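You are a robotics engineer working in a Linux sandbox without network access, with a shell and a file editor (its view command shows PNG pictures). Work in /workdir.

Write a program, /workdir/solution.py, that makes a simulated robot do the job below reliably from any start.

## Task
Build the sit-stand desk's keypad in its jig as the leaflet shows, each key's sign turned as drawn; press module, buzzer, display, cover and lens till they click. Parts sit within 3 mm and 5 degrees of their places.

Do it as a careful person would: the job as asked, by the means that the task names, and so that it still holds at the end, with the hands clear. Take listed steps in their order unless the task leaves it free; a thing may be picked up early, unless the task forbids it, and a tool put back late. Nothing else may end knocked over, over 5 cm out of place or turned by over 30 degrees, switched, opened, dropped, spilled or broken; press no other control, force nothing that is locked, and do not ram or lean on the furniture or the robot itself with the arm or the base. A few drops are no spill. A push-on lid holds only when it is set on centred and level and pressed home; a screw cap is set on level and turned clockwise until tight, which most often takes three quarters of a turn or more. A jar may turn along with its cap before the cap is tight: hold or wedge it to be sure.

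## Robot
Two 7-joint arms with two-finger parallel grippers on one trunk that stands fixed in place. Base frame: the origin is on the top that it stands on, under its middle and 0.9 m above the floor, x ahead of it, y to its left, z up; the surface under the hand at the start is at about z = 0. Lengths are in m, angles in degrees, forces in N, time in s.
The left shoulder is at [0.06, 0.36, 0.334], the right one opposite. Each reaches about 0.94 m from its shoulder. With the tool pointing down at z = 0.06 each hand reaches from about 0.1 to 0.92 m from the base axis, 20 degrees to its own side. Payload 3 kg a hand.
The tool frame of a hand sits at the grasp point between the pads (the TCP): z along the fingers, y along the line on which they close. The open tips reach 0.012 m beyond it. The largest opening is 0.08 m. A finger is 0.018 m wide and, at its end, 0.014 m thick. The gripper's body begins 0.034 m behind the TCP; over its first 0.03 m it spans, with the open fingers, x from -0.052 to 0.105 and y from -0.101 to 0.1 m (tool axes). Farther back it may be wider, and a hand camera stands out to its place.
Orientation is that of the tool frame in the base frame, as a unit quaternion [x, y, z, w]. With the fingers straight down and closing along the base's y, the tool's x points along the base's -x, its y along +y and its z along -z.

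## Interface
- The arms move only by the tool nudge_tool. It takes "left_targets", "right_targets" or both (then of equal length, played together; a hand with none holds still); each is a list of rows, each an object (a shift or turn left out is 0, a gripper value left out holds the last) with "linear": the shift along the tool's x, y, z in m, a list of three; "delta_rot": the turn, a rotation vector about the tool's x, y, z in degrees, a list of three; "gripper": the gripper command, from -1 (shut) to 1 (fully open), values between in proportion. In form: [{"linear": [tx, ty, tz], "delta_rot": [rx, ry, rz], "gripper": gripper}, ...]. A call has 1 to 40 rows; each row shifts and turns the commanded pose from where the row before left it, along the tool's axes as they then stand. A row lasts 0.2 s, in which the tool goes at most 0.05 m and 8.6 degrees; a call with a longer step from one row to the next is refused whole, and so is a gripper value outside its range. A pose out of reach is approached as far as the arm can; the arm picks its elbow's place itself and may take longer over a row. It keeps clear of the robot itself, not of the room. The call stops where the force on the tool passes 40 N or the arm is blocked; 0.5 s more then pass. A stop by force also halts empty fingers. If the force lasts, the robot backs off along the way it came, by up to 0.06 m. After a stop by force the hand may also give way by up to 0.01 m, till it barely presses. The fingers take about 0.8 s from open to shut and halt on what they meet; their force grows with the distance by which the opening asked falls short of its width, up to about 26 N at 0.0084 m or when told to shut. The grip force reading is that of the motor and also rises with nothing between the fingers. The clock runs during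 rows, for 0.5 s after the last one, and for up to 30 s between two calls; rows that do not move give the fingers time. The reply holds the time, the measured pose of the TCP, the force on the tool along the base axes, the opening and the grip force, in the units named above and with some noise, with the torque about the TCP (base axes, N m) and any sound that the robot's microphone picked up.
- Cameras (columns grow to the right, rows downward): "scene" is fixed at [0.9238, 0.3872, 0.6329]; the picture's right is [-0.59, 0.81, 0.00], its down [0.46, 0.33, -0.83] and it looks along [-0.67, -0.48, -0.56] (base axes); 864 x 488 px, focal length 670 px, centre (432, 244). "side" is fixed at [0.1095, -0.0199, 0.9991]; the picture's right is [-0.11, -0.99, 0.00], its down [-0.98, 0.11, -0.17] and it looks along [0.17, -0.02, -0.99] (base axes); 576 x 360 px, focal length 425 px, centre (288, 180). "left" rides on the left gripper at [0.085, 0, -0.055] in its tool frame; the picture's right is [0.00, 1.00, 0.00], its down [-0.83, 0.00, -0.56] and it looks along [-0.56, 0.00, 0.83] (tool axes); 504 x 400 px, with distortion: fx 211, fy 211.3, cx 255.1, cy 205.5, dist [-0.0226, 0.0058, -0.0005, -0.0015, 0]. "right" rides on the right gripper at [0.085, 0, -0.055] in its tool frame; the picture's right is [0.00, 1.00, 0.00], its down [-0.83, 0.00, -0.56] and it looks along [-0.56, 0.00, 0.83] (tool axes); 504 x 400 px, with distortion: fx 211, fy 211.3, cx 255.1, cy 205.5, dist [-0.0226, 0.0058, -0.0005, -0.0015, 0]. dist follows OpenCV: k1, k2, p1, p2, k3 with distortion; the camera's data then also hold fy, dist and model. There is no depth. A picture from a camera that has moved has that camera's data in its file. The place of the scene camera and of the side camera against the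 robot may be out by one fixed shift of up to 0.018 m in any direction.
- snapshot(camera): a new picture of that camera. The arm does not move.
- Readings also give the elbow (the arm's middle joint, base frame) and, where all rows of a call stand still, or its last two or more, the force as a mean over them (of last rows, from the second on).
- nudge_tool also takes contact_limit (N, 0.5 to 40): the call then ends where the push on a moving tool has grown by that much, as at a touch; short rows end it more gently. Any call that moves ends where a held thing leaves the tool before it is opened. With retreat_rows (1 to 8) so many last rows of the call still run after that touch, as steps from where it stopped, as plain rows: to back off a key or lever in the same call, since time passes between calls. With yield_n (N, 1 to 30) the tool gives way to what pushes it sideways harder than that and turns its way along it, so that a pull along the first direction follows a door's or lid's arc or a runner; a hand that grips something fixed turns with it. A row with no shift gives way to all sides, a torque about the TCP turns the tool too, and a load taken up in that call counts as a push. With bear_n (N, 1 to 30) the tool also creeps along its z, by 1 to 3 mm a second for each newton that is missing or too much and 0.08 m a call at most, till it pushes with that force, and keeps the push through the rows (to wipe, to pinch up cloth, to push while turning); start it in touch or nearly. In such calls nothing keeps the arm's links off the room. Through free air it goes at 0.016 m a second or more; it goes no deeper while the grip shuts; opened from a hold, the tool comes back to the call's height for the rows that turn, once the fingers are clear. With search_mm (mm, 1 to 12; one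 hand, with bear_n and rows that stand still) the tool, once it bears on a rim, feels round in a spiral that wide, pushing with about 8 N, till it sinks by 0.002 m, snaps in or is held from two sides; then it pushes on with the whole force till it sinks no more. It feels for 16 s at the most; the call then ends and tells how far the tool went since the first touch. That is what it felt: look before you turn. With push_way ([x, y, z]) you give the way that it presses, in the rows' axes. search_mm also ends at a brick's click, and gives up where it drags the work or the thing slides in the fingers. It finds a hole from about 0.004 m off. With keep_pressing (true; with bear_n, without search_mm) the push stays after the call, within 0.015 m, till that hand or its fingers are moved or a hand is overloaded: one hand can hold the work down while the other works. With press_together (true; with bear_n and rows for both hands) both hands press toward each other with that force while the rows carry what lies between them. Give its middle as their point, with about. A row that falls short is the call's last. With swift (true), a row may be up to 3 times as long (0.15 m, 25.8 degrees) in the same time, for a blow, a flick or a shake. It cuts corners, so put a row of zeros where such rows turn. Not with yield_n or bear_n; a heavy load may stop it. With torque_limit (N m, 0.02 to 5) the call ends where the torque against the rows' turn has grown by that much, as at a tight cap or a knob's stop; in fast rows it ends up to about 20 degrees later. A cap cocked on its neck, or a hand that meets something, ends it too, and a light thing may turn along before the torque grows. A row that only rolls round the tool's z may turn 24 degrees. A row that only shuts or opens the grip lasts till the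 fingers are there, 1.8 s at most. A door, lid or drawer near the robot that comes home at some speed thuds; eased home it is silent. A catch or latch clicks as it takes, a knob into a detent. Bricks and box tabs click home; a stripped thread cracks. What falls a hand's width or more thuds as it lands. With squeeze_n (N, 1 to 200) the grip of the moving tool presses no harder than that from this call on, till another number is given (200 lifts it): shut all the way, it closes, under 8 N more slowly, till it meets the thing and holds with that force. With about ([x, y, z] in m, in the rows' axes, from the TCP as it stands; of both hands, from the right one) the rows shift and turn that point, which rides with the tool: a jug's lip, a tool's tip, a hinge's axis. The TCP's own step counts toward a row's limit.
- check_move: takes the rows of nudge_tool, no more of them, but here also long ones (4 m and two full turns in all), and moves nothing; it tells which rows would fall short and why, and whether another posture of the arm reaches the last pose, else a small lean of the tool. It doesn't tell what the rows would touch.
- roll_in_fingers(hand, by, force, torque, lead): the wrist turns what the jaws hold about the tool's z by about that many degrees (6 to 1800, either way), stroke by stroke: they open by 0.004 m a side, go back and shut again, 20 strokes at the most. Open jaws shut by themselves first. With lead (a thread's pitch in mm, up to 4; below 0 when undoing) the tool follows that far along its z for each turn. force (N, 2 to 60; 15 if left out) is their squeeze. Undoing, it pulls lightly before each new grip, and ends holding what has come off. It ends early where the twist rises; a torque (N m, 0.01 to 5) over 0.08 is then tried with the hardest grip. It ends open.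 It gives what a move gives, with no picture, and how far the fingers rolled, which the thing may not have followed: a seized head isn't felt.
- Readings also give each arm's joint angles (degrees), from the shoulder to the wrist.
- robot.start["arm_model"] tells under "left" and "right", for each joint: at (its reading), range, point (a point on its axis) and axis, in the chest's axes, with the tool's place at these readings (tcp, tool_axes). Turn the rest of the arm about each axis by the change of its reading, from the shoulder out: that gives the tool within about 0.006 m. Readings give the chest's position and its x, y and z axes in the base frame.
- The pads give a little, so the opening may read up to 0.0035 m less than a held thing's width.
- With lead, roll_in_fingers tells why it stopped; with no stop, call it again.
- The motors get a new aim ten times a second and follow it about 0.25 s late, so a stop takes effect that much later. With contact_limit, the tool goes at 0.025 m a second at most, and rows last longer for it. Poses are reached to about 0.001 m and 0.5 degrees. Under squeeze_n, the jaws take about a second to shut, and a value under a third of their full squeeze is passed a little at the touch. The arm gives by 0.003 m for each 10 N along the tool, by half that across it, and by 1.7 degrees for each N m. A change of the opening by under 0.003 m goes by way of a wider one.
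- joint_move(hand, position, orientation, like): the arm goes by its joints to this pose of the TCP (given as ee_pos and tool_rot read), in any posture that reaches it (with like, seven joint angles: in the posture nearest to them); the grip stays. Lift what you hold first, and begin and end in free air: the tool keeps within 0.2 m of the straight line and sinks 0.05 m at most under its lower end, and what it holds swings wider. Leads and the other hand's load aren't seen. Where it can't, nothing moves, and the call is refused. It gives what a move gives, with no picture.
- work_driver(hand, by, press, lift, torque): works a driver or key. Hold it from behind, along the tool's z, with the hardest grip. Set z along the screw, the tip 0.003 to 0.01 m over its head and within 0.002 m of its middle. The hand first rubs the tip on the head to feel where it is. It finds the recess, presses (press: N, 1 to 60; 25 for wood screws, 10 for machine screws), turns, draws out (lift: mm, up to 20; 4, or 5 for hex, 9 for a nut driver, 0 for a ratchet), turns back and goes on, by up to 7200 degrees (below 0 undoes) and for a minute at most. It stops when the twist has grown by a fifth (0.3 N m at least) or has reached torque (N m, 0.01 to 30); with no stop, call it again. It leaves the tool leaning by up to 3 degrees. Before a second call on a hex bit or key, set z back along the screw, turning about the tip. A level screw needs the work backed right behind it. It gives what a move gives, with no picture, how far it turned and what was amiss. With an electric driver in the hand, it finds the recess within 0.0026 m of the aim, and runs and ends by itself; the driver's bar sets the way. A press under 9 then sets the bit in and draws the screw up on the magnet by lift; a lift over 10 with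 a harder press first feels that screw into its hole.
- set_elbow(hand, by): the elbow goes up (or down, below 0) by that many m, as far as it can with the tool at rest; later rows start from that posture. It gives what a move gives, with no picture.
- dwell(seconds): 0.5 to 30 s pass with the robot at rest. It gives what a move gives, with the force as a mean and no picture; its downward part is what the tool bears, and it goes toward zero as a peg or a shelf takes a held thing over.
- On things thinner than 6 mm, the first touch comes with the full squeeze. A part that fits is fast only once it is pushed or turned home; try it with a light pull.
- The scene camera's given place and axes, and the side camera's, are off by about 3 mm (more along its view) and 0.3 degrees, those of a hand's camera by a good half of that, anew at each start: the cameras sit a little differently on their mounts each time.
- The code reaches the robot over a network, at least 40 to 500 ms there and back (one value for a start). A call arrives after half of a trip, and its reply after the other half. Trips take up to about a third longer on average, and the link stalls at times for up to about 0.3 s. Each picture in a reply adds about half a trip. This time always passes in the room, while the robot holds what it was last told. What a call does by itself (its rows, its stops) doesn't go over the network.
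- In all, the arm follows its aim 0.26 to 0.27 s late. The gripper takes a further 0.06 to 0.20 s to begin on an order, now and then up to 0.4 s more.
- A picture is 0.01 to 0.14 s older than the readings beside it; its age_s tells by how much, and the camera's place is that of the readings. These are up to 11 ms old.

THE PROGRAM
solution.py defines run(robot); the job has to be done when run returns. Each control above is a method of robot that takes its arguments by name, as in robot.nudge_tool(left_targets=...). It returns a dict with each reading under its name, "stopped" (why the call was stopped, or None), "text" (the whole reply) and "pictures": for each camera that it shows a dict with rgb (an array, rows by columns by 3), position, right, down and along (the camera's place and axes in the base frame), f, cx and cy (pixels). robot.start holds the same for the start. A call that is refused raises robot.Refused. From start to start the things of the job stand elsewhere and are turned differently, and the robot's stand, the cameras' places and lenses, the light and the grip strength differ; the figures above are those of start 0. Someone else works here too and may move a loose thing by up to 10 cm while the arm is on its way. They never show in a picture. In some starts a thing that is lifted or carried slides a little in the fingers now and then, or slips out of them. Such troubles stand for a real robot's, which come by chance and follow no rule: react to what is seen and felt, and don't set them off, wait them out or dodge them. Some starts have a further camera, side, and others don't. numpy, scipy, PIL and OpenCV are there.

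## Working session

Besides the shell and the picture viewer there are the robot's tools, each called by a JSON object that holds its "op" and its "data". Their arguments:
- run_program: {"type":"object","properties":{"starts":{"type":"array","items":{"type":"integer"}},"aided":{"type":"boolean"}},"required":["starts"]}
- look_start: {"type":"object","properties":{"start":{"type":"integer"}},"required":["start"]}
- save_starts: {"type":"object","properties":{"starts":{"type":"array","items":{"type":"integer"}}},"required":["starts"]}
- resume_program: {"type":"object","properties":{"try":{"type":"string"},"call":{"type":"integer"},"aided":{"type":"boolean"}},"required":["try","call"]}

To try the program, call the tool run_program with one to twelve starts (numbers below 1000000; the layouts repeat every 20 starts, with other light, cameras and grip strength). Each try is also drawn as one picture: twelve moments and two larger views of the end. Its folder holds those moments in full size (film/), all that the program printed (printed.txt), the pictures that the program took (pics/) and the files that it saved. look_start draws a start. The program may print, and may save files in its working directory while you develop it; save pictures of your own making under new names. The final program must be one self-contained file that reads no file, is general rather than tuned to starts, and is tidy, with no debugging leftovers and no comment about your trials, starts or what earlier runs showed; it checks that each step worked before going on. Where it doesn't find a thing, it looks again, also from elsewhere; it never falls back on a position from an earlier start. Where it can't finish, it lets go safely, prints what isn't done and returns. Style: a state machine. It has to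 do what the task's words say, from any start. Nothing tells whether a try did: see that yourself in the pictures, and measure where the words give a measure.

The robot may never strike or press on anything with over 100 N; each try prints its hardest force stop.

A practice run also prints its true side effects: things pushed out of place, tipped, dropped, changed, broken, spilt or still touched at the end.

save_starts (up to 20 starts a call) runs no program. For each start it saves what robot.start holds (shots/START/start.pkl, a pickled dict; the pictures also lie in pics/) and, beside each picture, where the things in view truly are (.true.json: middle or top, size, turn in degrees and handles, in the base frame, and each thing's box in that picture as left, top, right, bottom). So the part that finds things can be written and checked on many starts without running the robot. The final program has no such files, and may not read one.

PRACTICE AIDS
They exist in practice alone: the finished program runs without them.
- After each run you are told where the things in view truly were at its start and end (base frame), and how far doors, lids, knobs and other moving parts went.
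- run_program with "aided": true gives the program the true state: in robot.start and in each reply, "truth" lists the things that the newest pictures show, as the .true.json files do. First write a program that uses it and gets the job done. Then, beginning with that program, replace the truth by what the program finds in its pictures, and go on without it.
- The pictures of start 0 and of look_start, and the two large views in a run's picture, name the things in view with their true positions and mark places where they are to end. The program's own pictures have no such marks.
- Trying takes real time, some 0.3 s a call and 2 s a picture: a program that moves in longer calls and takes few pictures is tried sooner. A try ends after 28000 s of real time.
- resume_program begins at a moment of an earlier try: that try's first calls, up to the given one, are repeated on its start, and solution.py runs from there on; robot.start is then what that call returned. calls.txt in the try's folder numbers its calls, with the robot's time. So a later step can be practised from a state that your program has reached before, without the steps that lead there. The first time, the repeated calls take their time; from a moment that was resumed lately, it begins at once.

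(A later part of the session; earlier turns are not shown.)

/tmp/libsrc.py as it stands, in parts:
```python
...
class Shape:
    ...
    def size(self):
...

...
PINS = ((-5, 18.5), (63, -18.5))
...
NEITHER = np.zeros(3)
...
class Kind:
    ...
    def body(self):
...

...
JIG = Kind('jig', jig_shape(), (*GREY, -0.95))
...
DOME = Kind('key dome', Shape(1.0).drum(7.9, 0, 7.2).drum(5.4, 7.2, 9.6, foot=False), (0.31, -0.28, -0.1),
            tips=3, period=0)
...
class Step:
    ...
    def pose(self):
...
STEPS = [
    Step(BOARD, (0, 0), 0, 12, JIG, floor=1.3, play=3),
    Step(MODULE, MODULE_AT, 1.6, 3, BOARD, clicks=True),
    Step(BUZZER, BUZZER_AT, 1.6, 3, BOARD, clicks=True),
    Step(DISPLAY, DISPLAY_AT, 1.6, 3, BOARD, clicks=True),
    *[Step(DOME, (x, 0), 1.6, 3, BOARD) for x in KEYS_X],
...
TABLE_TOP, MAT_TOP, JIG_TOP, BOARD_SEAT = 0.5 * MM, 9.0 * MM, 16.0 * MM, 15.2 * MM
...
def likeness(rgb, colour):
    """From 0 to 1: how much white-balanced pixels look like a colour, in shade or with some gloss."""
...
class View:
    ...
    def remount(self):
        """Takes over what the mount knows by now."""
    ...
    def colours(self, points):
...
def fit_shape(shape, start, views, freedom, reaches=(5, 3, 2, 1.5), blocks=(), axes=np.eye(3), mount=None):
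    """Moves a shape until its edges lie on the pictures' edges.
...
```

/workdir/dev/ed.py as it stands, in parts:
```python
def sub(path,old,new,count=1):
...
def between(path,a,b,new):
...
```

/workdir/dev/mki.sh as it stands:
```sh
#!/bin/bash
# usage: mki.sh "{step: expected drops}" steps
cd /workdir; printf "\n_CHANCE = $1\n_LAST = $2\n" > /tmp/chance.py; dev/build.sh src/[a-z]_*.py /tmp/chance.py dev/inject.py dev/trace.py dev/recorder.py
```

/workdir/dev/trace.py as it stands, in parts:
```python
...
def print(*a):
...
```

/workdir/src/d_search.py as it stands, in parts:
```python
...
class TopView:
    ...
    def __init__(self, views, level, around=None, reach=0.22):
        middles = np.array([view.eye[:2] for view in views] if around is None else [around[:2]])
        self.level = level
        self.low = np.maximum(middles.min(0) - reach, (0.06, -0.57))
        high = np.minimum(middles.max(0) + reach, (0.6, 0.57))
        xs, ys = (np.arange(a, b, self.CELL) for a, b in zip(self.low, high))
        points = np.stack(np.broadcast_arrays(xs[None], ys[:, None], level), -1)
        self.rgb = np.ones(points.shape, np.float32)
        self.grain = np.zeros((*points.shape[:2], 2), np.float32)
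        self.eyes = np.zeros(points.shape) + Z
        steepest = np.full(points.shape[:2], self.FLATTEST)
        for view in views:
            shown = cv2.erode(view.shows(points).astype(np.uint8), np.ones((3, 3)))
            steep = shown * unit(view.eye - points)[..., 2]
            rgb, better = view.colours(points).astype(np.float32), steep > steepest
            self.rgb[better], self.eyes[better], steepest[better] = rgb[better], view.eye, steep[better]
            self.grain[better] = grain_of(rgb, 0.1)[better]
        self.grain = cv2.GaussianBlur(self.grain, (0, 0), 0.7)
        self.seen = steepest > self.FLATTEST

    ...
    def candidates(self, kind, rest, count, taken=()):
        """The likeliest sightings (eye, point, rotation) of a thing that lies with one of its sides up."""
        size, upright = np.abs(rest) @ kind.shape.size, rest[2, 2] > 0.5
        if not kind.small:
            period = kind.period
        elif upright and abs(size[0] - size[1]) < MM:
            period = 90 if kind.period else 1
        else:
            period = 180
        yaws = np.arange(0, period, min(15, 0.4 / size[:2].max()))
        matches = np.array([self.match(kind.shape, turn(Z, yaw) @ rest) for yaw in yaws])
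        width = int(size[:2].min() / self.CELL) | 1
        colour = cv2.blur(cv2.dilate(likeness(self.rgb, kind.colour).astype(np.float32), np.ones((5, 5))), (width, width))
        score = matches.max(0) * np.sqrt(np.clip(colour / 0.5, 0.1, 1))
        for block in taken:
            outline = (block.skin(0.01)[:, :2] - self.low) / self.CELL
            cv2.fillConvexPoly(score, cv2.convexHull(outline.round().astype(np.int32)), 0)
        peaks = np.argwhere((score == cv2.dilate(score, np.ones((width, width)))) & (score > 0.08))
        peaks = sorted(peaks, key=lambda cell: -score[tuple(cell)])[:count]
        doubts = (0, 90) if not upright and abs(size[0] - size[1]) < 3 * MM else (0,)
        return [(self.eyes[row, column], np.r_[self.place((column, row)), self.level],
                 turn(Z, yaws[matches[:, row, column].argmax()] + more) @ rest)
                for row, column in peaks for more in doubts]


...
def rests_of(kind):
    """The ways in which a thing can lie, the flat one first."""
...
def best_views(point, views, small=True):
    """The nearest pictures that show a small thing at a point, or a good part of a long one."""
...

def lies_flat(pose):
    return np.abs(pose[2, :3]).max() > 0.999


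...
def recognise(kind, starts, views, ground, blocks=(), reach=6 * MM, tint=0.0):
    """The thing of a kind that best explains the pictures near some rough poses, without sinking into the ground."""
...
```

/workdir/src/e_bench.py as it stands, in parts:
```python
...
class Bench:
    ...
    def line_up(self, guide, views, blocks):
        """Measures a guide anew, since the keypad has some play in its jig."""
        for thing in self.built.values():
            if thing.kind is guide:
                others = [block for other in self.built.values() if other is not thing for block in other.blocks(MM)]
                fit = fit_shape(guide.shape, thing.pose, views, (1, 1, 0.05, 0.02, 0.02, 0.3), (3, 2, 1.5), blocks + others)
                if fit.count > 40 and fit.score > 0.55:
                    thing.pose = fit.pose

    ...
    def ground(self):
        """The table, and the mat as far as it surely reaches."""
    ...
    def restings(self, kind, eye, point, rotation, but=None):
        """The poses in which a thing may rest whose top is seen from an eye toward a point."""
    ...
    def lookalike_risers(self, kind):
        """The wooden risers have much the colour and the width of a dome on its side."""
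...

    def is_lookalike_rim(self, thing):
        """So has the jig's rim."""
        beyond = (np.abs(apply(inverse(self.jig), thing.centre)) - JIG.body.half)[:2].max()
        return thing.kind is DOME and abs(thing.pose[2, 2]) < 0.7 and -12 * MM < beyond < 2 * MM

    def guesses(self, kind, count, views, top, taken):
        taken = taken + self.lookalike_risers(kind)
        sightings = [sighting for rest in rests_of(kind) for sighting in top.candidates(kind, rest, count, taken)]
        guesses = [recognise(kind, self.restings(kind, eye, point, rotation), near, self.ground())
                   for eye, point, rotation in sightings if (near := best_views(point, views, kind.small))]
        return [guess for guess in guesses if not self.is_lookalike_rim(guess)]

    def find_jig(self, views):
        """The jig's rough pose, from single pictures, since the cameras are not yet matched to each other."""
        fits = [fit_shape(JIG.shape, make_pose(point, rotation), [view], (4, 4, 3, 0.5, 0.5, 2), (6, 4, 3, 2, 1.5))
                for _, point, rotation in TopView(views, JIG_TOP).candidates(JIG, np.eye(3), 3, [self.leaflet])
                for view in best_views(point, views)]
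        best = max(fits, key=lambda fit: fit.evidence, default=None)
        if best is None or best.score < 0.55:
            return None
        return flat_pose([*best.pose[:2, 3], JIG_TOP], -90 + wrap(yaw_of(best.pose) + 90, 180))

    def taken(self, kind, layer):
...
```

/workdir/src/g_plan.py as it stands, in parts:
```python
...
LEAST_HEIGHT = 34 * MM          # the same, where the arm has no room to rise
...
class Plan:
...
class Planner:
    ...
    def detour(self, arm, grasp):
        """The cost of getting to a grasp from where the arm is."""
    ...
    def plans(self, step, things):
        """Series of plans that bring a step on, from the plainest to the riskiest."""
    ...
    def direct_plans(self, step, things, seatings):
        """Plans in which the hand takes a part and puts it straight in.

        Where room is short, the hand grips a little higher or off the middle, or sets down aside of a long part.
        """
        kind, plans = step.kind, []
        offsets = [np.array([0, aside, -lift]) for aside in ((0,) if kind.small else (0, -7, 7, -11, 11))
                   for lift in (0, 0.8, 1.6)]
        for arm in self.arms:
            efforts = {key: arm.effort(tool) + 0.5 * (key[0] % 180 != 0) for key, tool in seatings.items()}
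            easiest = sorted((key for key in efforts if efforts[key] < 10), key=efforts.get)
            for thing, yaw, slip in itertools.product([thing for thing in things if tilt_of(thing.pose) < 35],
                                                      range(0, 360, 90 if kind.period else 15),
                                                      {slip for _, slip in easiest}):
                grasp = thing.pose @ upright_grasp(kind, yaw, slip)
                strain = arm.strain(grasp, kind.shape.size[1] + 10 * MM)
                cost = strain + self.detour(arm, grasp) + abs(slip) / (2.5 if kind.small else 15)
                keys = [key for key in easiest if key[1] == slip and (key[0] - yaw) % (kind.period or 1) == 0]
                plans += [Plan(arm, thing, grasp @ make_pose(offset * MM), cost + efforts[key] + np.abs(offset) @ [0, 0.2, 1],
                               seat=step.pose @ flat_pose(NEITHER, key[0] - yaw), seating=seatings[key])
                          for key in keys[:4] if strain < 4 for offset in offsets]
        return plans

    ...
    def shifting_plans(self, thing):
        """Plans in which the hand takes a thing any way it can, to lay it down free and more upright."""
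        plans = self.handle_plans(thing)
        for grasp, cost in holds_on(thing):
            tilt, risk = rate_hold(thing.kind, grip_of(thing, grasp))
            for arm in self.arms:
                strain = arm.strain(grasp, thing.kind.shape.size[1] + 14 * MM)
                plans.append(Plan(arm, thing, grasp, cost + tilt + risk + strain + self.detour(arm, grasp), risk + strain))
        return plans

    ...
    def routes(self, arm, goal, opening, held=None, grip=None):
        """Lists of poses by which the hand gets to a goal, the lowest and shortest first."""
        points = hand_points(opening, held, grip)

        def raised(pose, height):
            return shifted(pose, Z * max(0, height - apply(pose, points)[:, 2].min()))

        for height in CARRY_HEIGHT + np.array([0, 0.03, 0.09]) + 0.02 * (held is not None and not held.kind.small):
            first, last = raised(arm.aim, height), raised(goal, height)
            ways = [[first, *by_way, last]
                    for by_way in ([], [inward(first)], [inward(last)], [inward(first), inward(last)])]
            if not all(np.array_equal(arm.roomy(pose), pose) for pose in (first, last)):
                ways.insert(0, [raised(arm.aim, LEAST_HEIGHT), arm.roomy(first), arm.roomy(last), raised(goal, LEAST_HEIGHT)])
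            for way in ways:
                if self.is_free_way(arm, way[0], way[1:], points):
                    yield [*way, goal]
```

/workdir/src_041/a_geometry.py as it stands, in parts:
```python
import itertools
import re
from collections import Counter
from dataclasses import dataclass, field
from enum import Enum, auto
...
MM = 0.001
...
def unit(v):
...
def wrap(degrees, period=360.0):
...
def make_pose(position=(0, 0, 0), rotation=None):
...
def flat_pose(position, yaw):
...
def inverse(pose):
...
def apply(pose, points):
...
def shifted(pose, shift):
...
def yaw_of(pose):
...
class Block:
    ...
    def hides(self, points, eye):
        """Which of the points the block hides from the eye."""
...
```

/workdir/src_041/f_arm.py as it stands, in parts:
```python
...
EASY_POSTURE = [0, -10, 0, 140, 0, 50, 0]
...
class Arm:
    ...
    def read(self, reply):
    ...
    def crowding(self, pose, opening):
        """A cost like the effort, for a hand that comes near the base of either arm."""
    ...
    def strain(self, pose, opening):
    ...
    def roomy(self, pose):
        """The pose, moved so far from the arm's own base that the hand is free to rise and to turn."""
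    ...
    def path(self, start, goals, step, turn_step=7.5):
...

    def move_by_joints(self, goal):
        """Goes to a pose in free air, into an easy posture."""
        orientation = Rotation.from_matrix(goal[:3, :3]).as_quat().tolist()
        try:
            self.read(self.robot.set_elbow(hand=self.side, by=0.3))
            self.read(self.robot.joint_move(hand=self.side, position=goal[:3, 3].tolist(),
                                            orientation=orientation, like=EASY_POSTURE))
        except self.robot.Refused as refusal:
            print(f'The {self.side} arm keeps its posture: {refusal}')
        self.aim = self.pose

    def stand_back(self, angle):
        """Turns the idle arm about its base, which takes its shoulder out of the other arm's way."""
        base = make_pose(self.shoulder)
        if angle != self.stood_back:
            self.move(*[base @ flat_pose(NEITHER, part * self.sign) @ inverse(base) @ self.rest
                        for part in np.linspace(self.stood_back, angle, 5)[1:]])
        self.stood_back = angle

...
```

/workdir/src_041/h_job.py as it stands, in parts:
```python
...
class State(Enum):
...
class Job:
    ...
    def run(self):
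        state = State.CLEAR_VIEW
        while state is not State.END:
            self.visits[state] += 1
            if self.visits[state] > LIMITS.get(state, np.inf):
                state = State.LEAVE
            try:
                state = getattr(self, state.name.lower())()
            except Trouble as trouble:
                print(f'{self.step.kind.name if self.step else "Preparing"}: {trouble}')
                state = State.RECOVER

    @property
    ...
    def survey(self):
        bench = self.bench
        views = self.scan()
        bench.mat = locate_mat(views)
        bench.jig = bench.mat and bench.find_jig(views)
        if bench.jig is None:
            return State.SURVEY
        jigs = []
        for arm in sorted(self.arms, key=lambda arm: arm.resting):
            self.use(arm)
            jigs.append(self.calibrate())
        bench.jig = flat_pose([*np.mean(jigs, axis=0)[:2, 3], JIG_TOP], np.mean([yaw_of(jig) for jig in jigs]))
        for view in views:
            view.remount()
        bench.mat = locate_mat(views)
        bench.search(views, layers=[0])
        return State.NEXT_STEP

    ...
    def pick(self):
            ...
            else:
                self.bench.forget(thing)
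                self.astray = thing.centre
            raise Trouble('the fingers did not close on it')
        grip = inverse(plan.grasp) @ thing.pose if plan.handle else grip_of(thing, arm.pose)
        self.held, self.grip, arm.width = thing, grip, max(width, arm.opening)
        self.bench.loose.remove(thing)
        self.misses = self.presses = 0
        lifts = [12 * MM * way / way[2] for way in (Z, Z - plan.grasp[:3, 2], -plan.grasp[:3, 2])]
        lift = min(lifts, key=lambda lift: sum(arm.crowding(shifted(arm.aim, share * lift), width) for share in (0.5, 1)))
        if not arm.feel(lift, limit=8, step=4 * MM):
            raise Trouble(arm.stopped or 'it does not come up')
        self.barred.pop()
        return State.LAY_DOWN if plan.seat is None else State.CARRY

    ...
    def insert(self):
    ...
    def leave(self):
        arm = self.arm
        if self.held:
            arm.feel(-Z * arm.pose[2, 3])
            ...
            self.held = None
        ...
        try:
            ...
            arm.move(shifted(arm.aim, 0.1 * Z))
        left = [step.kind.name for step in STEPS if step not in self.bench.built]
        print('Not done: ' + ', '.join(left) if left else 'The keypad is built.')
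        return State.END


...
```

```bash
cd /workdir && python3 - <<'E'
import sys; sys.path.insert(0,'dev')
from ed import *
sub('src/a_geometry.py','import itertools\nimport re\nfrom collections import Counter\n','''"""Builds the sit-stand desk's keypad in its jig.

The hands' cameras find the mat, the jig and the parts by fitting the parts' edges to the pictures. A state machine
(Job) then works through the leaflet's steps: it looks at a part from close by, takes it, checks it in the fingers,
puts it in by feel, and checks it by eye and by its click. A part that is moved, slips or falls is looked for again.
Lengths are in m unless they are said to be in mm, angles are in degrees, and poses are 4 x 4 matrices.
"""
import itertools
import re
from collections import Counter
from contextlib import suppress
''')
sub('src/d_search.py','''        colour = cv2.blur(cv2.dilate(likeness(self.rgb, kind.colour).astype(np.float32), np.ones((5, 5))), (width, width))
        score = matches.max(0) * np.sqrt(np.clip(colour / 0.5, 0.1, 1))
''','''        colour = cv2.dilate(likeness(self.rgb, kind.colour).astype(np.float32), np.ones((5, 5)))
        score = matches.max(0) * np.sqrt(np.clip(cv2.blur(colour, (width, width)) / 0.5, 0.1, 1))
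''')
sub('src/e_bench.py','''                fit = fit_shape(guide.shape, thing.pose, views, (1, 1, 0.05, 0.02, 0.02, 0.3), (3, 2, 1.5), blocks + others)
''','''                fit = fit_shape(guide.shape, thing.pose, views, (1, 1, 0.05, 0.02, 0.02, 0.3), (3, 2, 1.5),
                                blocks + others)
''')
sub('src/g_plan.py','''                plans += [Plan(arm, thing, grasp @ make_pose(offset * MM), cost + efforts[key] + np.abs(offset) @ [0, 0.2, 1],
''','''                plans += [Plan(arm, thing, grasp @ make_pose(offset * MM),
                               cost + efforts[key] + np.abs(offset) @ [0, 0.2, 1],
''')
sub('src/g_plan.py','''                strain = arm.strain(grasp, thing.kind.shape.size[1] + 14 * MM)
                plans.append(Plan(arm, thing, grasp, cost + tilt + risk + strain + self.detour(arm, grasp), risk + strain))
''','''                strain = risk + arm.strain(grasp, thing.kind.shape.size[1] + 14 * MM)
                plans.append(Plan(arm, thing, grasp, cost + tilt + strain + self.detour(arm, grasp), strain))
''')
sub('src/g_plan.py','''                ways.insert(0, [raised(arm.aim, LEAST_HEIGHT), arm.roomy(first), arm.roomy(last), raised(goal, LEAST_HEIGHT)])
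''','''                ways.insert(0, [raised(arm.aim, LEAST_HEIGHT), arm.roomy(first), arm.roomy(last),
                                raised(goal, LEAST_HEIGHT)])
''')
sub('src/h_job.py','''        lifts = [12 * MM * way / way[2] for way in (Z, Z - plan.grasp[:3, 2], -plan.grasp[:3, 2])]
        lift = min(lifts, key=lambda lift: sum(arm.crowding(shifted(arm.aim, share * lift), width) for share in (0.5, 1)))
''','''        lift = min((12 * MM * way / way[2] for way in (Z, Z - plan.grasp[:3, 2], -plan.grasp[:3, 2])),
                   key=lambda lift: sum(arm.crowding(shifted(arm.aim, share * lift), width) for share in (0.5, 1)))
''')
between('src/f_arm.py',"    def move_by_joints","    def stand_back",'''    def move_by_joints(self, goal):
        """Goes to a pose in free air, into an easy posture. Where that is refused, the arm stays as it is."""
        orientation = Rotation.from_matrix(goal[:3, :3]).as_quat().tolist()
        with suppress(self.robot.Refused):
            self.read(self.robot.set_elbow(hand=self.side, by=0.3))
            self.read(self.robot.joint_move(hand=self.side, position=goal[:3, 3].tolist(),
                                            orientation=orientation, like=EASY_POSTURE))
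        self.aim = self.pose

''')
# the jig's way round
sub('src/d_search.py','def lies_flat(pose):','''def right_way_round(jig, views):
    """The jig's pose, or its half turn: the one at which the shell's two light pins show."""
    pins = np.array([(x, y, z) for x, y in PINS for z in (0, 2, 4, 6)]) * MM
    return max(jig, jig @ flat_pose(NEITHER, 180), key=lambda pose: np.mean(
        [view.colours(pin[None]) for pin in apply(pose, pins) for view in best_views(pin, views)] or [0]))


def lies_flat(pose):''')
sub('src/e_bench.py','''        if best is None or best.score < 0.55:
            return None
        return flat_pose([*best.pose[:2, 3], JIG_TOP], -90 + wrap(yaw_of(best.pose) + 90, 180))
''','''        return flat_pose([*best.pose[:2, 3], JIG_TOP], yaw_of(best.pose)) if best and best.score > 0.55 else None
''')
sub('src/h_job.py','''        bench.jig = flat_pose([*np.mean(jigs, axis=0)[:2, 3], JIG_TOP], np.mean([yaw_of(jig) for jig in jigs]))
        for view in views:
            view.remount()
''','''        for view in views:
            view.remount()
        jig = np.mean(jigs, axis=0)
        bench.jig = right_way_round(flat_pose([*jig[:2, 3], JIG_TOP], yaw_of(jig)), views)
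''')
between('src/e_bench.py',"    def is_lookalike_rim","    def find_jig",'''    def is_wood(self, thing, views):
        """Whether what looks like a dome on its side is rather a riser or the jig's rim."""
        if thing.kind is not DOME or abs(thing.pose[2, 2]) > 0.7:
            return False
        behind = [(thing.centre + 0.03 * unit(thing.centre - view.eye), view.eye) for view in views]
        beyond = (np.abs(apply(inverse(self.jig), thing.centre)) - JIG.body.half)[:2].max()
        return (-12 * MM < beyond < 2 * MM
                or any(all(riser.hides(point[None], eye) for point, eye in behind) for riser in self.risers))

    def guesses(self, kind, count, views, top, taken):
        for rest in rests_of(kind):
            for eye, point, rotation in top.candidates(kind, rest, count, taken + self.lookalike_risers(kind)):
                near = best_views(point, views, kind.small)
                guess = near and recognise(kind, self.restings(kind, eye, point, rotation), near, self.ground())
                if guess and not self.is_wood(guess, near):
                    yield guess

''')
sub('src/e_bench.py','not self.is_lookalike_rim(guess)','not self.is_wood(guess, views)')
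E
grep -n "jig" src/h_job.py; awk 'length>120{print FILENAME": "FNR": "length}' src/*.py; (timeout 500 python3 dev/srch.py /tmp/s42.txt 041:100 039:77 2>&1); cat /tmp/s42.txt
```

```text
203:        """Measures the jig and how the working hand's camera sits, from several sides."""
206:            views += self.look_from([looking_at(bench.jig[:3, 3], -yaw * arm.sign, pitch, distance)])
207:        fit = fit_shape(JIG.shape, bench.jig, views, (5, 5, 0.1, 0.1, 0.1, 2), (8, 6, 4, 3, 2, 1.5), mount=arm.mount)
209:            raise Trouble('the jig cannot be measured')
238:        bench.jig = bench.mat and bench.find_jig(views)
239:        if bench.jig is None:
241:        jigs = []
244:            jigs.append(self.calibrate())
247:        jig = np.mean(jigs, axis=0)
248:        bench.jig = right_way_round(flat_pose([*jig[:2, 3], JIG_TOP], yaw_of(jig)), views)
547:        if self.bench.jig is None or self.step is None:
041_start100 #151 v2 13s miss 2
      old ['ok circuit board 0.88', 'BAD stand key [326. -26.  42.] e45.5 tilt 85/0 dy124 s0.54']
      new ['ok circuit board 0.89', 'BAD stand key [326. -28.  39.] e44.6 tilt 87/0 dy145 s0.48']
041_start100 #168 v2 7s miss 1
      old ['BAD stand key [361.  20.  41.] e34.2 tilt 111/0 dy39 s0.49']
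      new ['BAD stand key [361.  20.  41.] e34.2 tilt 111/0 dy51 s0.49']
041_start100 #186 v2 8s miss 1
      old []
      new []
041_start100 #221 v2 14s miss 3
      old ['BAD circuit board [306. -62.  26.] e58.0 tilt 2/2 dy180 s0.86', 'BAD key dome [397.  26.  25.] e82.6 tilt 90/0 dy0 s0.73', 'BAD stand key [290.  57.  29.] e92.7 tilt 90/0 dy130 s0.52']
      new ['ok circuit board 0.84', 'ok stand key 0.75']
041_start100 #247 v2 6s miss 1
      old []
      new ['ok stand key 0.65']
041_start100 #265 v2 6s miss 2
      old ['BAD stand key [304.  86.  32.] e106.8 tilt 67/0 dy51 s0.69', 'BAD key dome [408.  28.  21.] e80.9 tilt 107/0 dy0 s0.61']
      new ['ok stand key 0.70']
041_start100 #282 v2 6s miss 1
      old []
      new ['ok stand key 0.65']
041_start100 #300 v2 6s miss 2
      old []
      new ['ok stand key 0.70']
041_start100 #343 v2 18s miss 3
      old ['ok circuit board 0.86', 'BAD stand key [319.  59.  38.] e80.2 tilt 90/0 dy111 s0.53']
      new ['ok circuit board 0.86', 'ok key dome 0.72', 'ok stand key 0.56']
041_start100 #361 v2 9s miss 2
      old ['BAD key dome [363. 243.  26.] e18.5 tilt 159/0 dy0 s0.63']
      new ['ok stand key 0.58', 'ok key dome 0.56'] [0 same]
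/039_start77 #353 v2 2s miss 2
      old ['ok key dome 0.71']
      new ['ok key dome 0.71']
/039_start77 #397 v18 8s miss 1
      old ['ok key dome 0.65']
      new ['ok key dome 0.66']
/039_start77 #606 v2 2s miss 1
      old ['ok key dome 0.69']
      new ['ok key dome 0.70']
/039_start77 #645 v2 2s miss 1
      old ['ok key dome 0.59']
      new ['ok key dome 0.58']
/039_start77 #960 v2 10s miss 1
      old []
      new ['ok cover 0.79'] [1 same]
done
```

```bash
cd /workdir && python3 - <<'E'
import sys; sys.path.insert(0,'dev')
from ed import *
sub('src/h_job.py','''            except Trouble as trouble:
                print(f'{self.step.kind.name if self.step else "Preparing"}: {trouble}')
                state = State.RECOVER
''','''            except (Trouble, ValueError, self.arm.robot.Refused) as trouble:
                print(f'{self.step.kind.name if self.step else "keypad"}: {trouble}')
                state = State.END if state is State.LEAVE else State.RECOVER
        left = [step.kind.name for step in STEPS if step not in self.bench.built]
        print('Not done: ' + ', '.join(left) if left else 'The keypad is built.')
''')
sub('src/h_job.py','''        left = [step.kind.name for step in STEPS if step not in self.bench.built]
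        print('Not done: ' + ', '.join(left) if left else 'The keypad is built.')
        return State.END
''','''        return State.END
''')
E
cat dev/recorder.py | head -60; dev/mki.sh "{0:.6,1:.2,2:.2,3:.25,4:.1,5:.15,6:.15,7:.15,8:.5,9:.2,10:.2,11:.2,12:.2,13:.6,14:.4}" 15; rm -rf src_042; cp -r src src_042
```

```text
# ================= development only
import pickle as _pickle, traceback as _tb, time as _time
_LOG = open('log.txt', 'w', buffering=1) if not globals().get('_OFFLINE') else None
def log(*a):
    _print(*[np.round(x, 4).tolist() if isinstance(x, np.ndarray) else (round(float(x), 4) if isinstance(x, float) else x) for x in a], file=_LOG)
class _Rec:
    def __init__(s, robot):
        s._r = robot; s.start = robot.start; s.Refused = robot.Refused; s._n = 0; s.clock = 0
        s._f = open('calls.pkl', 'wb'); _pickle.dump(robot.start, s._f)
    def __getattr__(s, name):
        def call(**kw):
            r = getattr(s._r, name)(**kw); s._n += 1
            _pickle.dump((name, kw, r), s._f); s._f.flush()
            lines = [l for l in r['text'].split('\n') if not l.startswith(('left_', 'right_', 'chest', 'clock', 'taken', 'head pan', 'left joints', 'right joints'))]
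            lines = [l for l in lines if 'changed by as much' not in l and not l.startswith('stops so far')]
            if lines and name != 'snapshot' and not (name == 'check_move' and 'short' not in r['text']):
                log(f'   [{s._n} {name[:5]}]', ' | '.join(lines)[:(130 if name == 'check_move' else 260)])
            s.last = r; s.clock = r.get('clock', s.clock)
            if r.get('truth'): s.truth = r['truth']
            return r
        return call
_run = run
def run(robot):
    rec = _Rec(robot); t0 = _time.time(); c0 = _time.process_time()
    globals()['REC'] = rec
    try:
        _run(rec)
    except Exception:
        log(_tb.format_exc()); _print(_tb.format_exc()[-600:])
    log('real s', round(_time.time() - t0), 'cpu s', round(_time.process_time() - c0), 'calls', rec._n)
2419 solution.py
```

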